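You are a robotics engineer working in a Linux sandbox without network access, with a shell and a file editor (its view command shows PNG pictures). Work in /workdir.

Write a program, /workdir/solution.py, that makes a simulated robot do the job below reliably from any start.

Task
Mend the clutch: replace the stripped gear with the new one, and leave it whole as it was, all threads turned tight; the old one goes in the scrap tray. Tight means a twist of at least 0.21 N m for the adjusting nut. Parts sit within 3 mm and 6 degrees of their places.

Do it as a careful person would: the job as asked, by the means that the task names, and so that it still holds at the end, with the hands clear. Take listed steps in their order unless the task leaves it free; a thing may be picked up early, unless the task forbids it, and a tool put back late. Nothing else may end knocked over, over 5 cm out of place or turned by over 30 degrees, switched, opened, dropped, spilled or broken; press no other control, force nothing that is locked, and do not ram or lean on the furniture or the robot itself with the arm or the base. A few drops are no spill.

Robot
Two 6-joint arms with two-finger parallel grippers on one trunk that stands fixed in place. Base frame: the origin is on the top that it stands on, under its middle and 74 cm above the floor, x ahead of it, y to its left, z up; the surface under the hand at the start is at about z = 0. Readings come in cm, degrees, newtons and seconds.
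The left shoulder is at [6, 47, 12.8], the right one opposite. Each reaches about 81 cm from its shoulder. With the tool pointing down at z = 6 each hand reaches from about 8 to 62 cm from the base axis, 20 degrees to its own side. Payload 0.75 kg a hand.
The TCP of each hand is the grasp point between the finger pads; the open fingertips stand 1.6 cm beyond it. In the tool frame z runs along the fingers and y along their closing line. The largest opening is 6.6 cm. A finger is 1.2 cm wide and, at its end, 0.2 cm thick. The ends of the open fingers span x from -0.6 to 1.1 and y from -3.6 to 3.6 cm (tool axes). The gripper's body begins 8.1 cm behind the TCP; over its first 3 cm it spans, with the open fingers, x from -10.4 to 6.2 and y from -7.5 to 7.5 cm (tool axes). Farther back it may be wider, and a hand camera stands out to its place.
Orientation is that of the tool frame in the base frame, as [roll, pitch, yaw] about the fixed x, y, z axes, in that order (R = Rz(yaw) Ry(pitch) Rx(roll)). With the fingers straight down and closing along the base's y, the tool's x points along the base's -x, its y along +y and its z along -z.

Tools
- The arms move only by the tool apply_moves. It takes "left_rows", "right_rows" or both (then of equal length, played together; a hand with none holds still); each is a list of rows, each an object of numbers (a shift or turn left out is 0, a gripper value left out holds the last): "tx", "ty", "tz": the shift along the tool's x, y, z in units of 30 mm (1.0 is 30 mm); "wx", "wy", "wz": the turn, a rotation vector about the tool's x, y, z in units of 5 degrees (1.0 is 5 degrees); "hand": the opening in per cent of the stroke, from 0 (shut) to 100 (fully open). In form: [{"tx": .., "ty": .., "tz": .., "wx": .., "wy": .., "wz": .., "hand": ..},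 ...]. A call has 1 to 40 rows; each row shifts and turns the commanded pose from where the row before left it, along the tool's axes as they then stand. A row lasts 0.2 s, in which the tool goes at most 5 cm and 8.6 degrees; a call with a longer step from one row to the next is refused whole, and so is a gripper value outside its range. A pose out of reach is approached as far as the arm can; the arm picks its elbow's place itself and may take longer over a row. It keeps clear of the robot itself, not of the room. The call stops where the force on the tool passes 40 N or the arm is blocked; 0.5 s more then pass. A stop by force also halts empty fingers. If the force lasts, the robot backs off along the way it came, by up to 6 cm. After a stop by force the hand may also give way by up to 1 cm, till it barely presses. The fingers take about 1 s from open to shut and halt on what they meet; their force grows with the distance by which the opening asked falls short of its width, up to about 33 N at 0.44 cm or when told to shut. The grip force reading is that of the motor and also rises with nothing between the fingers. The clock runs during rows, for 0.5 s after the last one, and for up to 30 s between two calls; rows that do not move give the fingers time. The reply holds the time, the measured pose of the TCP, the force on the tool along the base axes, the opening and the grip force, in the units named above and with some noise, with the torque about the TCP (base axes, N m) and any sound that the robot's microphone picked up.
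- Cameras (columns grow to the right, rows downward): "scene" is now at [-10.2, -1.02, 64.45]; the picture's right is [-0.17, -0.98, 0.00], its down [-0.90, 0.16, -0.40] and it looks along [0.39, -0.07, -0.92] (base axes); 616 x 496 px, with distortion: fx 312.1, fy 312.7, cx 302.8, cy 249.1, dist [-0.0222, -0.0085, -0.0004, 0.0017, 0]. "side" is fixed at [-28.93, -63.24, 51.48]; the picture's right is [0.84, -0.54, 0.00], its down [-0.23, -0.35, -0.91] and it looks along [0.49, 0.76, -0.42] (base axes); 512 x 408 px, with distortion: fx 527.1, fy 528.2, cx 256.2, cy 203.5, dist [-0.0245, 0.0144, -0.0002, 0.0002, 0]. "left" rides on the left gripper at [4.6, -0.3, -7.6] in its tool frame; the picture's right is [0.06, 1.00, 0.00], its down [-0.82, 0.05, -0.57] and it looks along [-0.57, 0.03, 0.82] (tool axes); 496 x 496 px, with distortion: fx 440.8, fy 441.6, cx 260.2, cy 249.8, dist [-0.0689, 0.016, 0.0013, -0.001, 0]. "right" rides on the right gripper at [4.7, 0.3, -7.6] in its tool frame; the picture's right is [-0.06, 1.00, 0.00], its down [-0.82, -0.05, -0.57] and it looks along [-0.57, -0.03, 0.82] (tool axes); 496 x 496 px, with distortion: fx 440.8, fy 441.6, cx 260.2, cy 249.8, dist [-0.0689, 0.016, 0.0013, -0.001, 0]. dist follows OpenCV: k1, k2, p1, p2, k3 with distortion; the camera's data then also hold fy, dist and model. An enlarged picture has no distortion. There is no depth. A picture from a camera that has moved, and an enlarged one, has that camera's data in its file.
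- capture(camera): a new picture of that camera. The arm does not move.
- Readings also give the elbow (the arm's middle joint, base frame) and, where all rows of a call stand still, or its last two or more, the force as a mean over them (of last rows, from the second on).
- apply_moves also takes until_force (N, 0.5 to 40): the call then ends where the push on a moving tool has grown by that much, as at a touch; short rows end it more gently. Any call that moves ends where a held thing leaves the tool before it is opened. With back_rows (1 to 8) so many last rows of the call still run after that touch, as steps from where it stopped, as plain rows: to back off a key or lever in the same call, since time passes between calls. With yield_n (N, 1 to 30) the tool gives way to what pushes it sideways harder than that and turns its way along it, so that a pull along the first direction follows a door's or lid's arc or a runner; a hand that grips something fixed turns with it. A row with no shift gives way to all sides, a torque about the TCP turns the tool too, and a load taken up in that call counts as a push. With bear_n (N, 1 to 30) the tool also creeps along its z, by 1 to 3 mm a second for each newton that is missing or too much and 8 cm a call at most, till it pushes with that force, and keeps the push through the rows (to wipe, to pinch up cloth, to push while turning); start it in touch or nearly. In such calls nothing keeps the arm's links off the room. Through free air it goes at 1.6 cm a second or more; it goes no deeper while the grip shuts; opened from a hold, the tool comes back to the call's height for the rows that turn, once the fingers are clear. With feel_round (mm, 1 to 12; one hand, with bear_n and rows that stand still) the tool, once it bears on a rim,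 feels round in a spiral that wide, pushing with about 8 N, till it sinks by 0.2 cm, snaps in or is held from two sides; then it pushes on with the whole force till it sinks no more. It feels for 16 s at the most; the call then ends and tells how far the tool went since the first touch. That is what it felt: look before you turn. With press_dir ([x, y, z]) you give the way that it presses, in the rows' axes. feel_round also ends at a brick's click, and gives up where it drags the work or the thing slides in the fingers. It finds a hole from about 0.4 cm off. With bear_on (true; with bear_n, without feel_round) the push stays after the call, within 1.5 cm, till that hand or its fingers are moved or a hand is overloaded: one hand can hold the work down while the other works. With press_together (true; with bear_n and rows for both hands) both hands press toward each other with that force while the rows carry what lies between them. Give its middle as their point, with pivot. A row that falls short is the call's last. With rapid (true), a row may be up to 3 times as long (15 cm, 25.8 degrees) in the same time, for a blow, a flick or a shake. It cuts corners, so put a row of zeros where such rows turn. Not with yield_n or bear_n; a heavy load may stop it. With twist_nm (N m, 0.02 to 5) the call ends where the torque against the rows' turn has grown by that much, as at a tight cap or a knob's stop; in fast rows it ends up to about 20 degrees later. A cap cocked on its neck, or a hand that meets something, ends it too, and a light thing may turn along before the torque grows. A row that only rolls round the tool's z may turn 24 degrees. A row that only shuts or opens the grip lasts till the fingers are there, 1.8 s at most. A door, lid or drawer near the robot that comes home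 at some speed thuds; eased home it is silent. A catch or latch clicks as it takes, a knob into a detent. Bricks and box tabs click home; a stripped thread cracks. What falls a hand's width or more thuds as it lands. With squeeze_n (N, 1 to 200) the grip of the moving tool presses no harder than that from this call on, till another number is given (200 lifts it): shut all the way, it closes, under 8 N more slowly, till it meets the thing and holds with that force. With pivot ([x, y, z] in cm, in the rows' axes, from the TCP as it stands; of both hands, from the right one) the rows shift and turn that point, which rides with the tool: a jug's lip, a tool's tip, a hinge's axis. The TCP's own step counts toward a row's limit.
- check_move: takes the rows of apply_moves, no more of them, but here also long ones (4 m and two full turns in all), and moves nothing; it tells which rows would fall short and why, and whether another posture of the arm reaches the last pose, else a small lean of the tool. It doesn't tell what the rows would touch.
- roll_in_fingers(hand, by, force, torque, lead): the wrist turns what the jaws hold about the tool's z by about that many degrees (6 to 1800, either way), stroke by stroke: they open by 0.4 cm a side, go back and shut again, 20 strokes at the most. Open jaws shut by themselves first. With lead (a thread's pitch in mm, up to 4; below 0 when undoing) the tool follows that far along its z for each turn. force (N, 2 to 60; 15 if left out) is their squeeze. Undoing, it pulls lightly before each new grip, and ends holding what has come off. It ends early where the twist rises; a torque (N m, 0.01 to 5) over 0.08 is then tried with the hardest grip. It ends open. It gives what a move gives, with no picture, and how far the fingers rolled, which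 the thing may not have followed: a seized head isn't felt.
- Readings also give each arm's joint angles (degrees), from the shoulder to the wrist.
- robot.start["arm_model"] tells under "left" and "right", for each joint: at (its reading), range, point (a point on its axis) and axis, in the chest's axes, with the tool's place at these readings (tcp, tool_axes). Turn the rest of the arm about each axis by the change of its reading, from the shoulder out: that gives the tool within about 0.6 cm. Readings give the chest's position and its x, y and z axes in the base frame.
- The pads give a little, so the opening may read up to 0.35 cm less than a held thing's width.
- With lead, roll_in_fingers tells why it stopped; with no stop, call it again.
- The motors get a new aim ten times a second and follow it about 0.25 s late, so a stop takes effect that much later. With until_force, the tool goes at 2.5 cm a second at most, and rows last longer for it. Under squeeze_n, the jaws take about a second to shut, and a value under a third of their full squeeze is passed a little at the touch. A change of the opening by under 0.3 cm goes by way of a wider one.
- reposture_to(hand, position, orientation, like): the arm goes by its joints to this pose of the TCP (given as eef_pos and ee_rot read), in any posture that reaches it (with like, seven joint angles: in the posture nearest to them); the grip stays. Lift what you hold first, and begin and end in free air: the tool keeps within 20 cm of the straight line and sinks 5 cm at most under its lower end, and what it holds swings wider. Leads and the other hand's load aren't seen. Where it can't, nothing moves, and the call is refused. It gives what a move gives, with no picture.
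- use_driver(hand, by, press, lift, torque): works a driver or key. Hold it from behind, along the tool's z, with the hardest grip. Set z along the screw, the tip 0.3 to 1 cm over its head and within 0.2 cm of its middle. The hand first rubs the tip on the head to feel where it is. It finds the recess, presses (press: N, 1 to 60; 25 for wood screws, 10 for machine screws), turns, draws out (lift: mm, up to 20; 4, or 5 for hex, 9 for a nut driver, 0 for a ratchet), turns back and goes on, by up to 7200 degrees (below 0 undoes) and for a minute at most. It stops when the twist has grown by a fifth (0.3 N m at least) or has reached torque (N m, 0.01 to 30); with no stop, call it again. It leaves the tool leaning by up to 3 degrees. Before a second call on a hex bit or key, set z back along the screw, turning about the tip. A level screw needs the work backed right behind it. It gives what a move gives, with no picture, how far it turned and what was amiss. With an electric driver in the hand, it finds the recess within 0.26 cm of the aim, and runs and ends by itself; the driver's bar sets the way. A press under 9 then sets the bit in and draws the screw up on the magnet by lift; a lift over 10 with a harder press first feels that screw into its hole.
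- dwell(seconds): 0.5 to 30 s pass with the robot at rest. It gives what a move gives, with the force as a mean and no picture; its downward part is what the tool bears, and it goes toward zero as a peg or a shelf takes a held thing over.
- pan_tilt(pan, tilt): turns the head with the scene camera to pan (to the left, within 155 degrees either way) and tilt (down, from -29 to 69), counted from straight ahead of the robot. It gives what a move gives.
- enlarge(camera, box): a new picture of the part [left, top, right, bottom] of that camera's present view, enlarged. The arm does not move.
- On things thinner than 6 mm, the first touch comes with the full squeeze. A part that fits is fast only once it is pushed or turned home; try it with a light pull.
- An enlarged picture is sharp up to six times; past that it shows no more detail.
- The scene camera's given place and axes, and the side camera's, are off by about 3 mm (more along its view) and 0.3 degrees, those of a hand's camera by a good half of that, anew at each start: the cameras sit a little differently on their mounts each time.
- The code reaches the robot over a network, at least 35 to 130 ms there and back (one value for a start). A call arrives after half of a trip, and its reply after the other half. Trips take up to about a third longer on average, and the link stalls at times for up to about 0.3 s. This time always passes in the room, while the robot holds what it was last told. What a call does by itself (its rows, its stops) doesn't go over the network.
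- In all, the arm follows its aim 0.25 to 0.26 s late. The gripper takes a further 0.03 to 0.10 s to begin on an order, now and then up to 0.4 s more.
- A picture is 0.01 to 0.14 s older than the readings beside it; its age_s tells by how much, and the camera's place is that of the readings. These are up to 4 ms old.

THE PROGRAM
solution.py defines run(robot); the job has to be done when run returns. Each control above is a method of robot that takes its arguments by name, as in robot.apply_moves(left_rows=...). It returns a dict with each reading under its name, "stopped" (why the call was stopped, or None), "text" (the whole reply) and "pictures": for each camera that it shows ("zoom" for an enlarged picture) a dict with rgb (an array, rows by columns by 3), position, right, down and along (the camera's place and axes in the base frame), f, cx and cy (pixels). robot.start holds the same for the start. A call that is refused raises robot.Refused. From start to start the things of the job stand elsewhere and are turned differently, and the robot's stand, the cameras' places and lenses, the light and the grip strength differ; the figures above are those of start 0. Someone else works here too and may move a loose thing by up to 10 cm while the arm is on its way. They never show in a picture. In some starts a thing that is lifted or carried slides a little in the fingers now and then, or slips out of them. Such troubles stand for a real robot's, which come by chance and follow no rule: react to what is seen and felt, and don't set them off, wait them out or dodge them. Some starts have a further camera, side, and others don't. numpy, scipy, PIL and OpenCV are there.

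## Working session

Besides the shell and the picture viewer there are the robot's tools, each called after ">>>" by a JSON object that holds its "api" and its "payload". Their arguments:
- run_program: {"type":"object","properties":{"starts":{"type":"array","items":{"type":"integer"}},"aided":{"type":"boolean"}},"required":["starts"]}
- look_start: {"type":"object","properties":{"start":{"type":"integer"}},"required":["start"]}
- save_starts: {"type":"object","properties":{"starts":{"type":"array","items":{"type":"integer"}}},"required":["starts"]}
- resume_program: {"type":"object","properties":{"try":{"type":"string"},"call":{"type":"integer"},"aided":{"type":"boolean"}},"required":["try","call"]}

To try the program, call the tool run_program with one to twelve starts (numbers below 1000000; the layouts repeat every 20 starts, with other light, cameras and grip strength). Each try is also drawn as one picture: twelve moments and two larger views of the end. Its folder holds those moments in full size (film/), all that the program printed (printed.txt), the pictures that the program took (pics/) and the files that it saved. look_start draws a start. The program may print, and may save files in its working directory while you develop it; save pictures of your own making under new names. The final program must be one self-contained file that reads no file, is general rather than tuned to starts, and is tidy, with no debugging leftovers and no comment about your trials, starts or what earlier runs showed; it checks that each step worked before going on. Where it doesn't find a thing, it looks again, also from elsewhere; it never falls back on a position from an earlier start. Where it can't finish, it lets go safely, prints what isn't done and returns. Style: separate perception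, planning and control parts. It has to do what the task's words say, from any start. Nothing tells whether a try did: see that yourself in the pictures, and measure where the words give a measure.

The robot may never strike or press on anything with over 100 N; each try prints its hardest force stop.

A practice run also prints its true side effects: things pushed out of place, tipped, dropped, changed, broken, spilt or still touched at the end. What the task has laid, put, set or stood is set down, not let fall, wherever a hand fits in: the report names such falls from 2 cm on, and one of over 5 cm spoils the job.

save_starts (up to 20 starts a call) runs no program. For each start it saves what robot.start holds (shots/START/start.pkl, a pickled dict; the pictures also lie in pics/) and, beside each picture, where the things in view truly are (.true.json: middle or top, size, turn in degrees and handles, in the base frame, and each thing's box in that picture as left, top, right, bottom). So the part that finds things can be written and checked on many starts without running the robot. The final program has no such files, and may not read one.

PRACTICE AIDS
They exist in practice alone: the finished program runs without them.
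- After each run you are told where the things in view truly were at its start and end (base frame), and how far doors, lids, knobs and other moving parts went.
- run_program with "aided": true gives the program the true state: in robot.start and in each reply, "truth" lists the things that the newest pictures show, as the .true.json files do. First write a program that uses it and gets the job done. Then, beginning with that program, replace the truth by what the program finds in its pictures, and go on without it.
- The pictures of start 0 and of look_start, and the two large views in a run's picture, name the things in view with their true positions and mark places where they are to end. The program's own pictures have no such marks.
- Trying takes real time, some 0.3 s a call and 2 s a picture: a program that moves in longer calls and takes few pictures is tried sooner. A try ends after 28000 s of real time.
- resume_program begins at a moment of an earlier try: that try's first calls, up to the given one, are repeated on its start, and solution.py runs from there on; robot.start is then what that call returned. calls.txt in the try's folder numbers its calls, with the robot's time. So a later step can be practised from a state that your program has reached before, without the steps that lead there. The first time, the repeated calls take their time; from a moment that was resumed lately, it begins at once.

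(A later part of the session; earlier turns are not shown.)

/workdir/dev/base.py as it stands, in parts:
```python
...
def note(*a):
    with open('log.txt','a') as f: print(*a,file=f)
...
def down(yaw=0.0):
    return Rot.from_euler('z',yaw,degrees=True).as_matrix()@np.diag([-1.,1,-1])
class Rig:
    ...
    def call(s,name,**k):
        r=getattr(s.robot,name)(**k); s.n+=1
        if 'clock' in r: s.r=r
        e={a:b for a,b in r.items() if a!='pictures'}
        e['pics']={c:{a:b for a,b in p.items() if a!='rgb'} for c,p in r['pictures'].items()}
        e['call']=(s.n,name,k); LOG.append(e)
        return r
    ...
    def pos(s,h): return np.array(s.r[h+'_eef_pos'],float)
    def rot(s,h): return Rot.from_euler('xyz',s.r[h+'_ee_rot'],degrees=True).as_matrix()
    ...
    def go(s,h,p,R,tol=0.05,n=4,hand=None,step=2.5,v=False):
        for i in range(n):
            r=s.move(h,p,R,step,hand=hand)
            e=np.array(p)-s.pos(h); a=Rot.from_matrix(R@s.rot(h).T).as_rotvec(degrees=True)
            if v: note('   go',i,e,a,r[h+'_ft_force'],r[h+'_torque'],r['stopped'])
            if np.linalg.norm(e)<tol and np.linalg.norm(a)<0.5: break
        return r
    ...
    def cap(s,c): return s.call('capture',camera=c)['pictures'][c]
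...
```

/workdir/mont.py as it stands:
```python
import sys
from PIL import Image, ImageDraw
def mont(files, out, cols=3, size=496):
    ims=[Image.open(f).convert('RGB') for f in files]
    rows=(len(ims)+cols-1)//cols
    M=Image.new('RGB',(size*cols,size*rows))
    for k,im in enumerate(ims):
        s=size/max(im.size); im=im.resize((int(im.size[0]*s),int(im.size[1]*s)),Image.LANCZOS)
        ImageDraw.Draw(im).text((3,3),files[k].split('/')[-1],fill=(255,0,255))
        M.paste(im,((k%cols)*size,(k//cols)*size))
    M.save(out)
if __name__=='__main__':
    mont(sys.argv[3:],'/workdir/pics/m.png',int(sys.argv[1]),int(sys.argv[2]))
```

```bash
cd /workdir; ls runs/003_start4; head -42 runs/003_start4/log.txt; ls runs/003_start4/pics/*.png | tail -16;  python3 mont.py 4 420 $(ls runs/003_start4/pics/*.png | tail -16)
```

```text
calls.txt
film
film.png
log.pkl
log.txt
pics
printed.txt
solution.py
   go 0 [-0.08 -0.28 -0.11] [-0.2  0.5 -0.2] [-3.1, 8.9, -4.1] [0.06, 0.08, -0.03] None
   go 1 [-0.07  0.11  0.01] [ 0.   0.3 -0. ] [-3.2, 10.8, -4.8] [-0.12, -0.04, 0.02] None
   go 2 [0.01 0.13 0.02] [ 0.   0.3 -0. ] [-2.0, 5.5, -1.7] [-0.09, -0.07, -0.01] None
   go 3 [0.08 0.17 0.05] [ 0.1 -0.1  0.1] [-0.2, -4.9, 3.5] [0.14, -0.04, 0.03] None
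   go 4 [0.1  0.07 0.12] [-0.2 -0.2  0. ] [-0.2, -0.7, 0.5] [-0.12, -0.08, 0.01] None
   go 5 [ 0.02 -0.08  0.42] [-0.7 -0.3  0. ] [1.4, -6.7, 3.3] [0.11, 0.06, 0.01] None
8 dwell t 10.8 [19.55, 2.12, 23.46] [179.2, -0.4, 180.0] F [2.2, -7.0, 3.3] T [0.12, 0.0, 0.0] w 6.59 0.1 None []
9 dwell t 13.3 [19.56, 2.14, 23.45] [179.2, -0.4, 180.0] F [1.8, -5.1, 2.2] T [0.11, 0.01, 0.01] w 6.59 0.0 None []
10 dwell t 16.0 [19.57, 2.16, 23.44] [179.2, -0.4, 180.0] F [1.2, -4.0, 2.6] T [0.12, 0.01, -0.04] w 6.59 0.0 None []
   go 0 [0.01 0.01 0.06] [ 0.1  0.1 -0.2] [1.7, -9.5, 1.6] [0.11, 0.04, -0.01] None
   go 1 [ 0.06 -0.02  0.05] [ 0.1  0.1 -0.2] [2.4, -9.2, 2.1] [0.09, 0.05, 0.03] None
   go 2 [ 0.08 -0.02  0.05] [0.1 0.1 0.1] [0.4, -2.7, -2.6] [-0.15, -0.03, -0.01] None
   go 3 [ 0.08 -0.03  0.01] [0.1 0.1 0.2] [0.6, -2.0, -2.8] [-0.15, -0.07, 0.05] None
16 yaw0 [2, 0, 0] t 20.3 [13.92, 2.03, 18.99] [-179.9, 0.1, 179.8] F [0.6, -2.0, -2.8] T [-0.15, -0.07, 0.05] w 6.59 0.1 None []
   go 0 [ 0.26 -0.15 -0.27] [ 0.2 -0.2  0.2] [2.3, -6.6, 0.9] [-0.04, -0.08, -0.01] None
   go 1 [ 0.13 -0.22 -0.26] [ 0.1 -0.2  0.1] [-0.5, 3.4, -2.8] [-0.12, 0.03, -0.05] None
   go 2 [ 0.02 -0.13 -0.52] [ 0.3 -0.1 -0.1] [-1.1, 6.9, -3.1] [-0.01, 0.05, -0.04] None
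   go 3 [-0.19  0.01 -0.51] [ 0.8  0.6 -0.1] [-0.9, 2.6, 1.2] [0.12, 0.04, -0.03] None
22 yaw0 [-2, 0, 0] t 24.4 [14.19, 1.99, 19.51] [-179.2, 0.6, -179.9] F [-0.9, 2.6, 1.2] T [0.12, 0.04, -0.03] w 6.59 0.0 None []
   go 0 [ 0.03 -0.51 -1.14] [1.4 0.1 0. ] [-1.4, 6.9, -2.8] [-0.08, -0.05, -0.03] None
   go 1 [-0.07  0.04 -0.26] [ 0.3 -0.1 -0. ] [-0.9, 8.8, -4.5] [-0.13, -0.01, -0.02] None
   go 2 [-0.07  0.09 -0.27] [ 0.4 -0.   0. ] [-0.1, 2.6, 1.2] [0.11, 0.04, 0.0] None
   go 3 [-0.01  0.08 -0.12] [0.1 0.3 0.1] [1.7, -2.2, 2.7] [0.14, 0.04, 0.01] None
28 yaw0 [0, 2, 0] t 28.5 [14.01, 1.92, 19.12] [-179.9, 0.3, 179.9] F [1.7, -2.2, 2.7] T [0.14, 0.04, 0.01] w 6.59 0.1 None []
   go 0 [0.1  0.63 1.55] [-2.2  -0.7   0.11] [1.2, -10.2, 3.2] [0.13, -0.01, 0.02] None
   go 1 [ 0.08  0.   -0.02] [ 0.5  0.1 -0.2] [2.0, -9.2, 2.9] [0.14, 0.01, 0.0] None
   go 2 [ 0.02 -0.22 -0.06] [ 0.   0.  -0.1] [-0.3, 2.4, -3.5] [-0.14, -0.01, 0.01] None
   go 3 [-0.02 -0.16 -0.22] [ 0.2  0.  -0.1] [-1.2, 2.7, -3.5] [-0.14, 0.02, 0.03] None
34 yaw0 [0, -2, 0] t 32.5 [14.02, 2.16, 19.22] [-179.8, 0.0, -179.9] F [-1.2, 2.7, -3.5] T [-0.14, 0.02, 0.03] w 6.59 0.0 None []
   go 0 [-0.05  0.1  -1.03] [1.  0.1 0.2] [0.5, -2.0, 3.1] [0.1, -0.01, -0.01] None
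   go 1 [-0.02 -0.03 -0.21] [ 0.6  0.  -0.3] [0.1, 0.1, 2.0] [0.02, 0.0, 0.01] None
   go 2 [ 0.05 -0.09  0.45] [-0.7 -0.2  0. ] [-1.6, 8.4, -3.3] [-0.13, -0.01, 0.01] None
   go 3 [-0.01 -0.04  0.38] [-0.6 -0.1  0. ] [-0.7, 7.1, -3.5] [0.02, 0.0, 0.03] None
40 yaw0 [0, 0, 2] t 36.6 [14.01, 2.04, 18.62] [179.4, -0.1, -180.0] F [-0.7, 7.1, -3.5] T [0.02, 0.0, 0.03] w 6.59 0.2 None []
   go 0 [ 0.11 -0.11  0.81] [-0.9  0.1  0.1] [-0.3, 4.8, -3.0] [-0.14, 0.02, 0.0] None
   go 1 [ 0.05 -0.03  0.45] [-0.7  0.1  0.1] [-0.5, 2.5, -3.6] [-0.14, -0.07, 0.04] None
   go 2 [-0.09  0.02  0.18] [-0.3 -0.3  0.1] [-0.5, 1.1, -4.1] [-0.05, -0.04, -0.03] None
   go 3 [-0.12  0.03  0.14] [-0.2 -0.2 -0.1] [-0.2, -1.9, -1.4] [0.03, 0.04, 0.01] None
46 yaw0 [0, 0, -2] t 40.6 [14.12, 1.97, 18.86] [179.8, -0.2, -179.9] F [-0.2, -1.9, -1.4] T [0.03, 0.04, 0.01] w 6.59 0.0 None []
   go 0 [0.05 0.36 1.37] [-2.5  -0.4   0.01] [2.0, -10.7, 1.8] [0.06, -0.02, -0.03] None
   go 1 [-0.11  0.02  0.06] [ 0.3  0.  -0. ] [1.8, -9.0, 2.7] [0.14, -0.03, 0.0] None
   go 2 [-0.12 -0.03  0.03] [ 0.4  0.  -0. ] [1.6, -9.0, 1.9] [0.09, -0.02, -0.02] None
runs/003_start4/pics/093_left.png
runs/003_start4/pics/099_left.png
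runs/003_start4/pics/100_zoom.png
runs/003_start4/pics/101_zoom.png
runs/003_start4/pics/109_left.png
runs/003_start4/pics/115_left.png
runs/003_start4/pics/116_zoom.png
runs/003_start4/pics/117_zoom.png
runs/003_start4/pics/125_left.png
runs/003_start4/pics/131_left.png
runs/003_start4/pics/132_zoom.png
runs/003_start4/pics/133_zoom.png
runs/003_start4/pics/141_left.png
runs/003_start4/pics/147_left.png
runs/003_start4/pics/148_zoom.png
runs/003_start4/pics/149_zoom.png
```

View /workdir/pics/m.png

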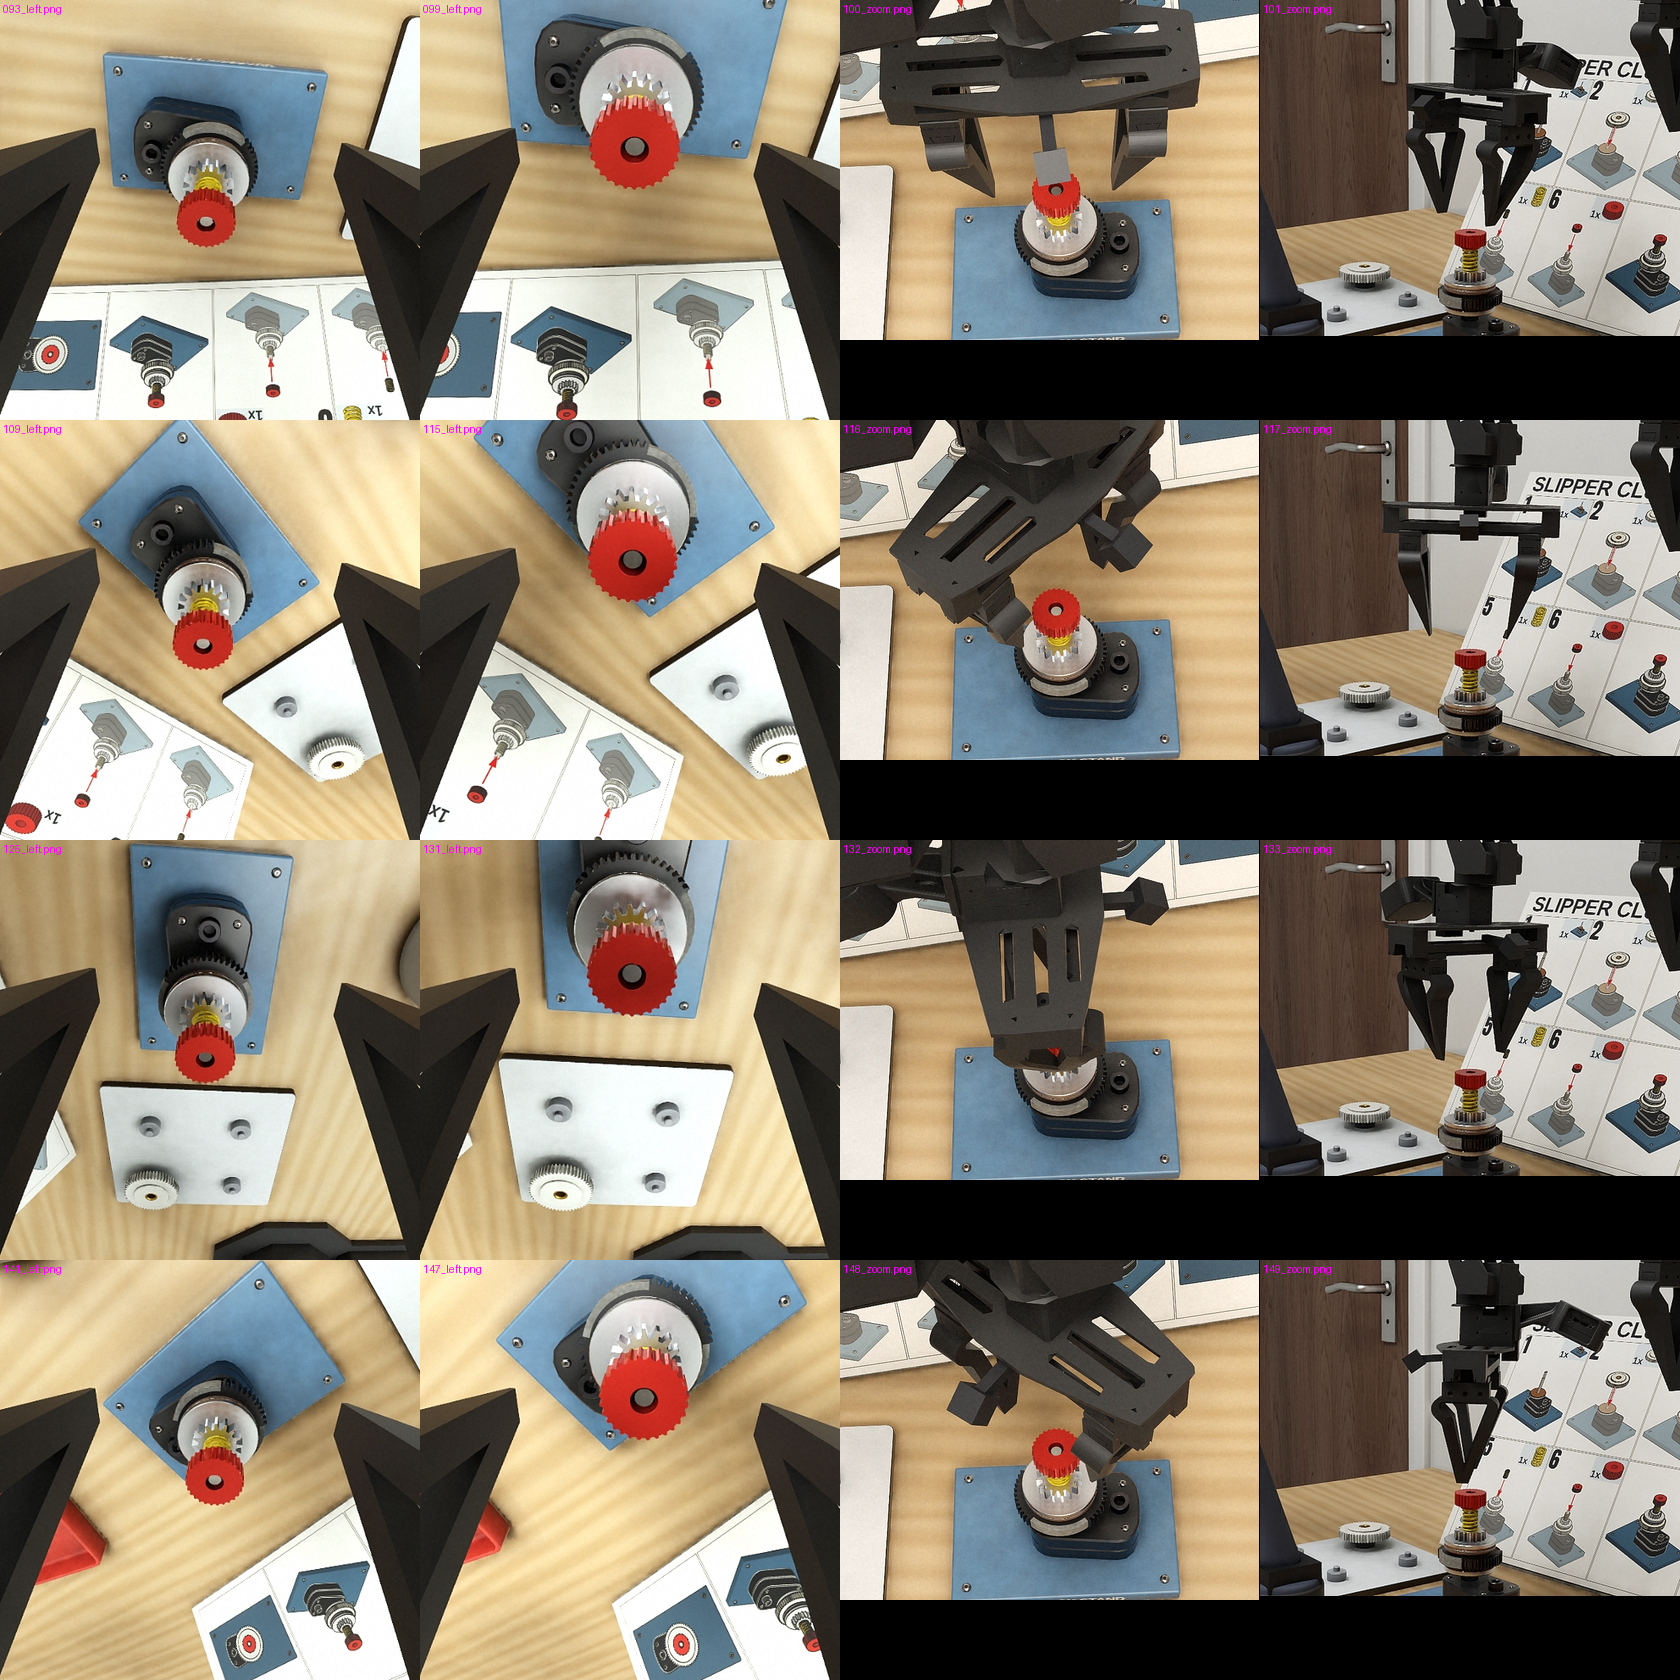

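```bash
cd /workdir; cat > dev/kin.py <<'EOF'
import numpy as np
from scipy.spatial.transform import Rotation as Rot
class Kin:
    def __init__(s,start,h):
        m=start['arm_model'][h]; use=[0,1,3,4,5,6]
        c=np.array(start['chest position'])
        s.at=np.array(m['at'])[use]; s.pt=np.array(m['point'])[use]+c; s.ax=np.array(m['axis'])[use]
        s.ax/=np.linalg.norm(s.ax,axis=1)[:,None]
        s.tcp=np.array(m['tcp'])+c; s.R=Rot.from_matrix(np.array(m['tool_axes']).T).as_matrix(); s.use=use
    def fk(s,q,jac=False):
        R=np.eye(3); t=np.zeros(3); A=[];P=[]
        for a,p,d in zip(s.ax,s.pt,np.radians(q-s.at)):
            A.append(R@a);P.append(R@p+t)
            r=Rot.from_rotvec(a*d).as_matrix(); t=t+R@(p-r@p); R=R@r
        p=R@s.tcp+t
        if jac:
            A=np.array(A); return p,R@s.R,np.vstack([np.cross(A,p-np.array(P)).T*np.pi/180,A.T])
        return p,R@s.R
    def ik(s,p,R,q):
        q=np.array(q,float)
        for i in range(30):
            p0,R0,J=s.fk(q,True); e=np.r_[p-p0,Rot.from_matrix(R@R0.T).as_rotvec(degrees=True)]
            d=np.linalg.solve(J,e); q+=d*min(1,20/max(1e-9,np.abs(d).max()))
            if np.abs(e).max()<1e-5: break
        return q
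EOF
cat > dev/a1.py <<'EOF'
import sys,pickle; sys.path.insert(0,'dev')
from kin import *
np.set_printoptions(precision=2,suppress=True,linewidth=200)
st=pickle.load(open('shots/4/start.pkl','rb')); K=Kin(st,'left'); L=pickle.load(open('runs/003_start4/log.pkl','rb'))
p=np.array(st['left_eef_pos']);R=Rot.from_euler('xyz',st['left_ee_rot'],degrees=True).as_matrix()
qo=K.at
for e in L:
    n,name,k=e['call']
    for r in k.get('left_rows',[]):
        p=p+R@np.array([r['tx'],r['ty'],r['tz']])*3; R=R@Rot.from_rotvec(np.array([r['wx'],r['wy'],r['wz']])*5,degrees=True).as_matrix()
    if 'clock' in e and (n<45 or n>115):
        q=np.array(e['left_joint angles'])[K.use]; qc=K.ik(p,R,q)
        pf,Rf,J=K.fk(q,True); Rm=Rot.from_euler('xyz',e['left_ee_rot'],degrees=True).as_matrix()
        tau=(J[:3].T*180/np.pi/100)@np.array(e['left_ft_force'])+J[3:].T@np.array(e['left_torque'])
        print(n,'dq',q-qo,'lag',qc-q,'tau',tau, 'fk',np.abs(pf-e['left_eef_pos']).max().round(2)); qo=q
EOF
python3 dev/a1.py
```

```text
1 dq [-0.05 -0.02  0.01  0.2  -0.01  0.03] lag [ 0.02  0.04  0.01 -0.19  0.02 -0.02] tau [-0.21  0.57  0.54 -0.12  0.07  0.04] fk 0.02
2 dq [ 23.4  15.3 -10.2  -0.7  -5.6  23.5] lag [-0.04  0.65 -0.68  0.38  0.11 -0.11] tau [ 0.21  0.93  2.59  0.15  1.96 -0.03] fk 0.02
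3 dq [ 0.1  0.8 -1.1  0.2  0.2 -0.1] lag [-0.18  0.4  -0.26  0.73 -0.02 -0.13] tau [-0.04  0.87  2.83 -0.01  2.12  0.02] fk 0.03
4 dq [ 0.1  0.  -0.1  0.1  0.   0. ] lag [-0.36  0.15  0.23  0.92 -0.07 -0.15] tau [ 0.17  0.04  1.19  0.03  1.06 -0.01] fk 0.08
5 dq [-0.1  0.   0.1  0.4 -0.1  0. ] lag [-0.44 -0.08  0.47  0.82  0.02 -0.28] tau [ 0.72 -1.01 -1.54  0.23 -0.81  0.03] fk 0.05
6 dq [0.  0.1 0.2 0.  0.2 0. ] lag [-0.54 -0.47  0.62  0.69 -0.19 -0.3 ] tau [ 0.17 -0.31 -0.37  0.03 -0.26  0.01] fk 0.06
7 dq [-0.1 -0.1  0.6  0.  -0.1 -0.1] lag [-0.53 -0.63  0.21  0.55 -0.26 -0.32] tau [ 0.26 -0.69 -1.8   0.14 -1.23  0.01] fk 0.07
8 dq [-0.1  0.   0.2  0.  -0.1 -0.1] lag [-0.43 -0.63  0.01  0.55 -0.16 -0.22] tau [-0.04 -0.65 -1.89 -0.05 -1.34  0.  ] fk 0.06
9 dq [-0.1  0.   0.1  0.  -0.1  0. ] lag [-0.33 -0.63 -0.09  0.55 -0.06 -0.22] tau [-0.13 -0.35 -1.31 -0.07 -0.96  0.01] fk 0.01
10 dq [ 0.  -0.1  0.1  0.   0.   0. ] lag [-0.33 -0.53 -0.19  0.55 -0.06 -0.22] tau [ 0.04 -0.66 -1.24 -0.01 -0.71 -0.04] fk 0.03
11 dq [  4.1  -2.1  13.2  -0.1 -11.    3.8] lag [ 0.02 -2.06  0.77  0.43 -0.52  0.29] tau [-0.05 -0.42 -2.81  0.02 -2.08  0.01] fk 0.04
12 dq [ 2.7 -2.4  2.5 -0.2 -1.2  3.2] lag [ 0.08 -2.02  0.51  0.57 -0.24  0.15] tau [ 0.01 -0.02 -2.31  0.02 -1.81 -0.01] fk 0.07
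13 dq [ 0.1 -0.1  0.1  0.  -0.1  0.1] lag [-0.07 -1.85  0.19  0.65  0.13 -0.2 ] tau [-0.38 -0.28 -2.44 -0.12 -1.8   0.03] fk 0.03
14 dq [ 0.   0.   0.   0.   0.1 -0.3] lag [-0.17 -1.7  -0.14  0.74  0.32 -0.2 ] tau [ 0.05  1.2   0.08  0.01 -0.7  -0.01] fk 0.05
15 dq [ 0.   0.   0.   0.   0.1 -0.1] lag [-0.31 -1.54 -0.48  0.82  0.51 -0.13] tau [-0.16  1.25  0.26 -0.09 -0.57  0.05] fk 0.05
17 dq [ 2.2 -0.3  0.   0.   0.   2.6] lag [-0.11 -1.73  0.21  0.84  0.41 -0.14] tau [-0.26 -0.26 -2.15 -0.14 -1.76 -0.02] fk 0.03
18 dq [-2.1  0.   0.   0.4  0.3 -2.5] lag [-0.27 -1.28 -0.02  0.54  0.23 -0.2 ] tau [-0.51 -0.02 -1.7  -0.3  -1.43 -0.01] fk 0.05
19 dq [-0.2 -0.1 -0.1 -0.1  0.1 -0.1] lag [-0.25 -0.64 -0.22  0.41  0.05 -0.09] tau [ 0.    0.94  1.41  0.03  0.57 -0.05] fk 0.09
20 dq [-0.1  0.1 -0.4  0.   0.2  0.1] lag [-0.17 -0.17 -0.19  0.2  -0.28 -0.1 ] tau [-0.02  0.95  2.31  0.02  1.4  -0.04] fk 0.04
21 dq [ 0.1  0.   0.  -0.6 -0.6  0. ] lag [-0.2   0.33  0.04  0.65 -0.13 -0.13] tau [ 0.22 -0.61  0.3   0.1   0.66 -0.03] fk 0.03
23 dq [-0.1 -1.5  6.   0.3 -1.9 -0.1] lag [-0.52 -1.75  0.34  0.79 -0.06 -0.58] tau [ 0.37 -0.67 -2.79  0.08 -1.78 -0.02] fk 0.05
24 dq [ 0.  -0.1 -4.8  0.3  1.8  0. ] lag [-0.46  0.23 -0.55  0.63  0.15 -0.48] tau [ 0.11  0.66  2.14 -0.    1.33 -0.03] fk 0.03
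25 dq [ 0.   2.  -1.5  0.   0.5  0. ] lag [-0.29  0.37 -0.13  0.47 -0.02 -0.32] tau [-0.28  1.36  2.97 -0.12  1.64 -0.02] fk 0.06
26 dq [ 0.   0.1  0.   0.  -0.1  0. ] lag [-0.15  0.36  0.22  0.32 -0.09 -0.18] tau [-0.16 -0.6   0.26 -0.05  0.63  0.  ] fk 0.03
27 dq [ 0.2  0.1  0.1 -0.4  0.   0.1] lag [-0.25  0.34  0.52  0.65 -0.17 -0.18] tau [-0.6  -0.94 -1.16 -0.25 -0.35  0.01] fk 0.02
29 dq [ 0.3  3.9 -4.9  0.   1.6  0.3] lag [-0.24  0.82 -1.16  0.93  0.57 -0.05] tau [-0.03  0.86  2.55 -0.07  1.67 -0.03] fk 0.03
30 dq [-0.2 -0.9  3.4  0.5 -0.7 -0.3] lag [-0.5  -2.31  0.82  0.71 -0.53 -0.12] tau [ 0.23 -0.88 -2.93  0.09 -1.89  0.02] fk 0.04
31 dq [-0.1 -3.5  2.4 -0.2 -1.6  0.2] lag [-0.55 -1.94  0.26  0.61  0.07 -0.35] tau [-0.17 -0.6  -2.63 -0.09 -1.74 -0.  ] fk 0.02
32 dq [-0.1 -0.1  0.   0.   0.5 -0.1] lag [-0.56 -1.42 -0.33  0.63  0.25 -0.55] tau [-0.07  1.3   1.4  -0.01  0.34  0.01] fk 0.05
33 dq [-0.1  0.  -0.2  0.   0.  -0.1] lag [-0.43 -0.94 -0.75  0.62  0.39 -0.52] tau [0.29 1.28 1.49 0.18 0.44 0.03] fk 0.02
35 dq [ 0.   0.  -4.3 -0.1  3.9 -0.3] lag [-0.38 -0.29 -0.85  0.69  0.44 -0.22] tau [-0.07  1.17  1.98  0.02  0.93  0.  ] fk 0.02
36 dq [ 0.   0.   2.7  0.1 -3.1  0. ] lag [-0.23  0.12  0.55  0.57 -0.36  0.07] tau [-0.05 -1.18 -1.24 -0.05 -0.33 -0.01] fk 0.04
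37 dq [ 0.   0.   1.6  0.  -1.2  0.4] lag [-0.14  0.63  0.13  0.49  0.14 -0.06] tau [-0.06 -0.9  -0.57 -0.03  0.03  0.01] fk 0.04
38 dq [ 0.1  0.8  0.   0.   0.6 -0.1] lag [-0.16  0.34 -0.24  0.39 -0.   -0.18] tau [0.04 0.88 2.59 0.03 1.57 0.01] fk 0.04
39 dq [ 0.   0.1 -0.2 -0.1  0.  -0.1] lag [-0.18 -0.11 -0.37  0.42 -0.05 -0.09] tau [-0.28  1.21  2.51 -0.11  1.43  0.03] fk 0.02
41 dq [ 0.   0.   2.5  0.  -3.6  0. ] lag [-0.15 -0.34  0.59  0.43 -0.28 -0.08] tau [-0.37 -0.5  -1.36 -0.16 -0.75 -0.02] fk 0.02
42 dq [ 0.2  0.  -1.7 -0.2  2.9  0.2] lag [-0.35 -0.69 -0.4   0.64  0.36 -0.26] tau [-0.25  0.98  1.75 -0.06  0.81  0.  ] fk 0.03
43 dq [ 0.   0.  -0.7  0.   0.6 -0.1] lag [-0.59 -1.09 -0.64  0.9   0.24 -0.29] tau [-0.01  1.35  1.44 -0.03  0.35  0.04] fk 0.03
44 dq [-0.4 -0.1 -0.4  0.5  0.1 -0.3] lag [-0.35 -1.42 -0.43  0.62  0.1  -0.04] tau [ 0.17  1.75  1.41  0.02  0.17 -0.03] fk 0.02
118 dq [-6.5  2.6 -3.7 -0.1  1.2 83.7] lag [-0.07 -1.65 -0.6   0.24  0.45  0.13] tau [ 0.28  1.5   1.12  0.13  0.04 -0.02] fk 0.02
119 dq [   4.   -10.1    9.3   -0.8   -0.2 -130.4] lag [-0.35 -1.78  0.88  0.76 -0.29 -0.86] tau [-0.14 -0.33 -2.37 -0.03 -1.78  0.04] fk 0.06
120 dq [-0.1 -0.3  5.2  0.5 -4.1 -1.4] lag [-0.53 -1.55  0.79  0.86 -0.67 -0.6 ] tau [ 0.08 -0.55 -2.81  0.04 -1.75  0.05] fk 0.05
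121 dq [-0.1  0.   0.2  0.1 -0.5  0.1] lag [-0.63 -1.36  0.62  0.89 -0.57 -0.42] tau [ 0.22 -0.02 -1.65  0.04 -1.14 -0.03] fk 0.05
122 dq [-0.3  0.   0.   0.3 -0.2  0. ] lag [-0.45 -1.13  0.48  0.61 -0.23 -0.13] tau [ 0.48 -0.1  -1.42  0.17 -1.   -0.01] fk 0.01
123 dq [0.  0.  0.  0.  0.  0.2] lag [-0.29 -0.92  0.33  0.31  0.   -0.16] tau [-0.12 -0.1  -1.43 -0.05 -1.1  -0.03] fk 0.02
125 dq [-3.3  9.1 -8.3 -0.4 -1.  -3.2] lag [-0.33  0.56 -0.21  0.37 -0.38 -0.48] tau [0.36 1.22 2.86 0.21 1.71 0.03] fk 0.05
126 dq [-0.1  1.5 -0.5  0.  -0.6 -0.2] lag [-0.36  0.54 -0.42  0.52 -0.06 -0.63] tau [ 0.68  0.52  2.64  0.24  1.87 -0.01] fk 0.03
127 dq [ 0.   0.2 -0.6  0.1  0.6 -0.4] lag [-0.33  0.41 -0.11  0.51 -0.26 -0.41] tau [0.02 0.54 2.26 0.01 1.48 0.02] fk 0.03
128 dq [ 0.   0.1  0.  -0.1 -0.2 -0.1] lag [-0.32  0.11  0.32  0.7  -0.34 -0.11] tau [ 0.1  -0.59 -0.29  0.05  0.15 -0.02] fk 0.04
132 dq [-0.1  0.  -4.6  0.2  5.8  0.5] lag [-0.23 -0.44 -0.89  0.59  0.4  -0.25] tau [-0.15  1.26  1.65 -0.06  0.63 -0.  ] fk 0.04
```

```bash
cd /workdir; cat > dev/vis.py <<'EOF'
import json,numpy as np,cv2
from PIL import Image
from scipy.spatial.transform import Rotation as Rot
np.set_printoptions(precision=2,suppress=True,linewidth=200)
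def load(f):
    f=f[:-4] if f.endswith('.png') else f
    p=json.load(open(f+'.json')); p['rgb']=np.array(Image.open(f+'.png').convert('RGB')); return p
class Cam:
    def __init__(s,p):
        s.rgb=p['rgb']; s.t=np.array(p['position'],float); s.R=Rot.from_matrix(np.array([p['right'],p['down'],p['along']]).T).as_matrix()
        s.K=np.array([[p['f'],0,p['cx']],[0,p.get('fy',p['f']),p['cy']],[0,0,1.]]); s.d=np.array(p.get('dist',[0]*5),float)
    def proj(s,P,R=None,t=None):
        R=s.R if R is None else R; t=s.t if t is None else t
        Q=(np.atleast_2d(P)-t)@R
        return cv2.projectPoints(Q.astype(float),np.zeros(3),np.zeros(3),s.K,s.d)[0][:,0]
    def ray(s,uv):
        n=cv2.undistortPoints(np.array(uv,float).reshape(-1,1,2),s.K,s.d)[:,0]
        return np.c_[n,np.ones(len(n))]@s.R.T
    def onz(s,uv,z):
        r=s.ray(uv); return s.t+r*((z-s.t[2])/r[:,2])[:,None]
EOF
cat > dev/a2.py <<'EOF'
import sys,glob; sys.path.insert(0,'dev')
from vis import *
from scipy.optimize import least_squares
fs=sorted(glob.glob('runs/003_start4/pics/*left.png'))[1:]
S=np.array([19.5,2,0])
def feats(c):
    im=c.rgb.astype(float); blue=(im[...,2]-im[...,0])/(im.sum(2)+30)>0.07
    blue&=im.sum(2)>200
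    n,l,st,ce=cv2.connectedComponentsWithStats((~blue).astype(np.uint8))
    out=[]
    for sx in(-1,1):
        for sy in(-1,1):
            P=S+[4.1*sx,6.6*sy,1.4]; u=c.proj(P)[0]
            k=[i for i in range(1,n) if 60<st[i,4]<300 and np.linalg.norm(ce[i]-u)<40 and st[i,4]>0.6*st[i,2]*st[i,3]]
            if len(k)==1: out.append(((sx,sy),ce[k[0]]))
    red=(im[...,0]>1.7*im[...,1])&(im[...,0]>1.7*im[...,2])
    n,l,st,ce=cv2.connectedComponentsWithStats((~red).astype(np.uint8),connectivity=4)
    u=c.proj(S+[0,0,12.2])[0]
    k=[i for i in range(1,n) if 80<st[i,4]<900 and np.linalg.norm(ce[i]-u)<60]
    if len(k)==1: out.append(((0,0),ce[k[0]]))
    return out
C=[Cam(load(f)) for f in fs]; F=[feats(c) for c in C]
def pts(f,m): return np.array([S+([m[0]*k[0],m[1]*k[1],m[2]] if k[0] else [0,0,12.2]) for k,_ in f])
for m in ([4.1,6.6,1.45],):
  for fn,c,f in zip(fs,C,F):
    if len(f)<4: print(fn,len(f)); continue
    def res(x): return (c.proj(pts(f,m),Rot.from_rotvec(x[3:],degrees=True).as_matrix()@c.R,c.t+x[:3])-np.array([u for _,u in f])-0.5).ravel()
    r=least_squares(res,np.zeros(6)); x=r.x
    tcp=c.R@np.array([0.02,-0.55,8.85])
    print(fn[-12:],len(f),'cam',x[:3],'rot',x[3:],'tcp',x[:3]+Rot.from_rotvec(x[3:],degrees=True).apply(tcp)-tcp,'rms',np.sqrt(np.mean(r.fun**2)).round(2))
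EOF
python3 dev/a2.py
```

```text
019_left.png 5 cam [-0.69  0.11  0.54] rot [-0.2   0.78  1.22] tcp [-0.8   0.19  0.48] rms 0.17
026_left.png 4 cam [-0.73  0.08  0.56] rot [-0.12  0.81  1.31] tcp [-0.84  0.17  0.49] rms 0.06
032_left.png 4 cam [-0.77  0.06  0.54] rot [-0.11  0.69  1.33] tcp [-0.86  0.15  0.48] rms 0.1
039_left.png 4 cam [-0.69  0.06  0.52] rot [-0.11  0.86  1.43] tcp [-0.81  0.16  0.45] rms 0.14
046_left.png 5 cam [-0.71  0.11  0.51] rot [-0.18  0.74  1.2 ] tcp [-0.82  0.18  0.45] rms 0.23
052_left.png 5 cam [-0.74  0.11  0.53] rot [-0.18  0.9   1.28] tcp [-0.86  0.19  0.46] rms 0.26
059_left.png 5 cam [-0.72  0.12  0.52] rot [-0.17  0.7   1.22] tcp [-0.82  0.19  0.46] rms 0.2
066_left.png 5 cam [-0.76  0.11  0.53] rot [-0.15  0.71  1.24] tcp [-0.86  0.19  0.48] rms 0.23
073_left.png 5 cam [-0.71  0.11  0.5 ] rot [-0.17  0.72  1.21] tcp [-0.81  0.19  0.44] rms 0.19
080_left.png 5 cam [-0.73  0.1   0.6 ] rot [-0.24  0.73  1.2 ] tcp [-0.84  0.16  0.54] rms 0.16
087_left.png 5 cam [-0.69  0.12  0.53] rot [-0.17  0.79  1.19] tcp [-0.8   0.19  0.47] rms 0.21
093_left.png 4 cam [-0.72  0.06  0.52] rot [-0.07  0.76  1.34] tcp [-0.83  0.16  0.46] rms 0.02
099_left.png 4 cam [-0.43  0.09  0.67] rot [-0.42  1.13  1.62] tcp [-0.59  0.17  0.58] rms 0.6
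runs/003_start4/pics/109_left.png 3
runs/003_start4/pics/115_left.png 3
runs/003_start4/pics/125_left.png 2
runs/003_start4/pics/131_left.png 3
141_left.png 4 cam [-0.62  0.67  0.5 ] rot [-0.75  0.91  1.16] tcp [-0.67  0.64  0.48] rms 0.3
147_left.png 4 cam [-0.35  0.44  0.53] rot [-0.46  1.18  1.19] tcp [-0.44  0.45  0.49] rms 0.36
```

```bash
cd /workdir; cat > dev/e2.py <<'EOF'
def main(g):
  for h,P in (('right',[19.5,-15,20]),('left',[19.5,8,20])):
    K=Kin(g.robot.start,h)
    r=g.call('reposture_to',hand=h,position=P,orientation=[180,0,180]); g.st(h,'rep')
    cmd=[np.array(P,float),down(0)]
    qm=lambda: K.ik(g.pos(h),g.rot(h),np.array(g.r[h+'_joint angles'])[K.use])
    q0=K.ik(*cmd,qm()); note('lag',q0-qm())
    def play(qs):
        rows=[]
        for q in qs:
            p,R=K.fk(q); t=cmd[1].T@(p-cmd[0])/3; w=Rot.from_matrix(cmd[1].T@R).as_rotvec(degrees=True)/5
            rows.append(dict(zip(['tx','ty','tz','wx','wy','wz'],map(float,np.r_[t,w])))); cmd[:]=p,R
        g.call('apply_moves',**{h+'_rows':rows}); note('cmd',(qs[-1]-q0)[:2],'q',qm()-q0,'lag',qs[-1]-qm(),g.r[h+'_ft_force'])
    s=np.array([0.4,1,1,0.5,0.6,0.5])
    for a in [3,2.5,2,1.5,1,0.5,0,-0.5,-1,-1.2,-1.4,-1.4,-1.4,-1,0,0.5,1,1.5,2,2.2,2.4]: play([q0+s*a])
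    note('dither')
    for sg in (1,-1):
        play([q0+s*3*sg]); play([q0+s*a*sg for a in [-2.2,2,-1.8,1.6,-1.4,1.2,-1,0]])
    for sg in (1,-1):
        play([q0+s*3*sg]); play([q0+s*a*sg for a in [-2,1.8,-1.6,1.4,-1.2,1,-.8,0] for _ in (0,1)])
    g.call('dwell',seconds=10); note('lag',q0-qm())
EOF
cat dev/base.py dev/kin.py dev/e2.py > solution.py
```

```text
(no output)
```

>>> {"api": "run_program", "payload": {"starts": [4]}}

```text
start 4: the program crashed; ended at 19 s after 24 calls; force stops 0; side effects: none; picture: runs/004_start4/film.png
truly, at the start (base frame, cm): new gear middle [24.0, 27.2, 2.4], turned -90.0 degrees; friction disc middle [19.5, 2.0, 7.6], turned -90.0 degrees; pressure plate middle [19.5, 2.0, 8.5], turned -90.0 degrees; clutch spring middle [19.5, 2.0, 10.1], turned -90.0 degrees; adjusting nut middle [19.5, 2.0, 11.8], turned -90.0 degrees; stripped gear middle [19.5, 2.0, 6.7], turned -90.0 degrees; scrap tray top [18.2, -22.3, 0.4], turned -105.0 degrees; clutch leaflet middle [44.4, 4.4, 13.3], turned -82.0 degrees; gearbox stand middle [19.5, 2.0, 6.1], turned -90.0 degrees; peg board middle [19.5, 23.0, 1.1], turned -90.0 degrees; scrap tray middle [18.2, -22.3, 1.4], turned -105.0 degrees
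truly, at the end (base frame, cm): new gear middle [24.0, 27.2, 2.4], turned -90.0 degrees; friction disc middle [19.5, 2.0, 7.6], turned -90.0 degrees; pressure plate middle [19.5, 2.0, 8.5], turned -90.0 degrees; clutch spring middle [19.5, 2.0, 10.1], turned -90.0 degrees; adjusting nut middle [19.5, 2.0, 11.8], turned -90.0 degrees; stripped gear middle [19.5, 2.0, 6.7], turned -90.0 degrees; scrap tray top [18.2, -22.3, 0.4], turned -105.0 degrees; scrap tray middle [18.2, -22.3, 1.4], turned -105.0 degrees; gearbox stand middle [19.5, 2.0, 6.1], turned -90.0 degrees; clutch leaflet middle [44.4, 4.4, 13.3], turned -82.0 degrees; peg board middle [19.5, 23.0, 1.1], turned -90.0 degrees
Traceback (most recent call last):
  File "solution.py", line 58, in run
    try: main(g)
         ~~~~^^^
  File "solution.py", line 102, in main
    play([q0+s*3*sg]); play([q0+s*a*sg for a in [-2.2,2,-1.8,1.6,-1.4,1.2,-1,0]])
                       ~~~~^^^^^^^^^^^^^^^^^^^^^^^^^^^^^^^^^^^^^^^^^^^^^^^^^^^^^^
  File "solution.py", line 97, in play
    g.call('apply_moves',**{h+'_rows':rows}); note('cmd',(qs[-1]-q0)[:2],'q',qm()-q0,'lag',qs[-1]-qm(),g.r[h+'_ft_force'])
    ~~~~~~^^^^^^^^^^^^^^^^^^^^^^^^^^^^^^^^^^
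  File "solution.py", line 13, in call
    r=getattr(s.robot,name)(**k); s.n+=1
Refused: row 1 steps farther than a row can; nothing moved
```

```bash
cd /workdir; cat runs/004_start4/log.txt
```

```text
1 rep t 1.8 [19.64, -14.8, 18.89] [-178.2, -0.7, -180.0] F [3.5, 5.8, 2.5] T [-0.12, 0.02, 0.01] w 6.59 0.2 None []
lag [ 0.05 -1.95  0.14  0.06 -0.13  0.06]
cmd [1.2 3. ] q [1.08 2.86 2.9  1.33 1.61 1.48] lag [0.12 0.14 0.1  0.17 0.19 0.02] [0.8, 0.2, 2.1]
cmd [1.  2.5] q [1.16 3.16 2.9  1.38 1.75 1.53] lag [-0.16 -0.66 -0.4  -0.13 -0.25 -0.28] [-0.9, -4.5, -2.0]
cmd [0.8 2. ] q [0.76 3.17 2.64 1.27 1.35 1.18] lag [ 0.04 -1.17 -0.64 -0.27 -0.15 -0.18] [-0.1, -2.2, -2.5]
cmd [0.6 1.5] q [0.77 3.13 2.07 0.8  1.15 0.91] lag [-0.17 -1.63 -0.57 -0.05 -0.25 -0.16] [0.7, -0.2, -2.8]
cmd [0.4 1. ] q [0.43 2.88 1.74 0.64 0.71 0.64] lag [-0.03 -1.88 -0.74 -0.14 -0.11 -0.14] [0.0, 1.6, -2.8]
cmd [0.2 0.5] q [0.29 2.58 1.15 0.51 0.58 0.55] lag [-0.09 -2.08 -0.65 -0.26 -0.28 -0.3 ] [0.3, -0.2, -3.4]
cmd [0. 0.] q [0.2  2.22 0.48 0.07 0.25 0.17] lag [-0.2  -2.22 -0.48 -0.07 -0.25 -0.17] [0.8, 1.2, -2.6]
cmd [-0.2 -0.5] q [ 0.1   1.75 -0.14 -0.01  0.23  0.19] lag [-0.3  -2.25 -0.36 -0.24 -0.53 -0.44] [0.4, 1.0, -2.8]
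cmd [-0.4 -1. ] q [-0.22  0.99 -0.2  -0.3  -0.59 -0.09] lag [-0.18 -1.99 -0.8  -0.2  -0.01 -0.41] [-0.4, 1.4, -2.9]
cmd [-0.48 -1.2 ] q [-0.26  0.79 -0.48 -0.51 -0.64 -0.4 ] lag [-0.22 -1.99 -0.72 -0.09 -0.08 -0.2 ] [0.2, 1.4, -1.9]
cmd [-0.56 -1.4 ] q [-0.42  0.44 -0.69 -0.73 -0.83 -0.65] lag [-0.14 -1.84 -0.71  0.03 -0.01 -0.05] [1.0, 1.4, -1.8]
cmd [-0.56 -1.4 ] q [-0.42  0.45 -0.77 -0.73 -0.77 -0.65] lag [-0.14 -1.85 -0.63  0.03 -0.07 -0.05] [0.6, 2.2, -1.6]
cmd [-0.56 -1.4 ] q [-0.43  0.42 -0.83 -0.69 -0.77 -0.67] lag [-0.13 -1.82 -0.57 -0.01 -0.07 -0.03] [1.4, 3.1, -1.4]
cmd [-0.4 -1. ] q [-0.43  0.44 -0.86 -0.69 -0.75 -0.66] lag [ 0.03 -1.44 -0.14  0.19  0.15  0.16] [0.2, 2.6, 0.9]
cmd [0. 0.] q [-0.14  0.43 -0.   -0.13 -0.37 -0.12] lag [ 0.14 -0.43  0.    0.13  0.37  0.12] [1.4, 2.5, 0.5]
cmd [0.2 0.5] q [ 0.22  0.7   0.27 -0.02  0.11  0.12] lag [-0.02 -0.2   0.23  0.27  0.19  0.13] [0.4, 0.2, 1.0]
cmd [0.4 1. ] q [0.33 0.91 1.13 0.47 0.21 0.25] lag [ 0.07  0.09 -0.13  0.03  0.39  0.25] [0.0, -0.8, 1.3]
cmd [0.6 1.5] q [0.63 1.43 1.59 0.52 0.53 0.92] lag [-0.03  0.07 -0.09  0.23  0.37 -0.17] [-0.2, 0.1, 1.5]
cmd [0.8 2. ] q [0.89 1.89 1.96 0.64 1.03 1.02] lag [-0.09  0.11  0.04  0.36  0.17 -0.02] [0.6, 0.1, 1.7]
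cmd [0.88 2.2 ] q [0.9  2.13 2.26 0.87 1.   1.07] lag [-0.02  0.07 -0.06  0.23  0.32  0.03] [-0.5, 1.4, 1.9]
cmd [0.96 2.4 ] q [0.92 2.21 2.57 1.   1.1  1.04] lag [ 0.04  0.19 -0.17  0.2   0.34  0.16] [0.5, 0.3, 3.0]
dither
cmd [1.2 3. ] q [1.1  2.88 2.97 1.39 1.56 1.18] lag [0.1  0.12 0.03 0.11 0.24 0.32] [0.2, 0.5, 2.4]
```

```bash
cd /workdir
cat > dev/e3.py <<'EOF'
def main(g):
  S=np.array([t for t in g.robot.start['truth'] if t['name']=='adjusting nut'][0]['centre']); S[2]=0
  rng=np.random.default_rng(0)
  g.go('left',[20,28,28],down(0),n=1)
  for h,sg in (('right',-1),('left',1)):
    g.go(h,S+[0,0,25],down(0),n=1)
    for yaw in [-40,0,30,60,100,130]:
      for k in range(4):
        R=Rot.from_rotvec(np.r_[rng.uniform(-6,6,2),0]*(k>1),degrees=True).as_matrix()@down(-sg*yaw)
        z=rng.uniform(16,24); P=S+[0,0,z]+down(-sg*yaw)[:,0]*(z-11)*rng.uniform(0.6,1.0)+np.r_[rng.uniform(-1,1,2),0]
        g.go(h,P,R,n=1); g.call('dwell',seconds=0.5); g.cap(h)
    g.go(h,[20,28*sg,28],down(0),n=1)
EOF
cat dev/base.py dev/kin.py dev/e3.py > solution.py
```

```text
(no output)
```

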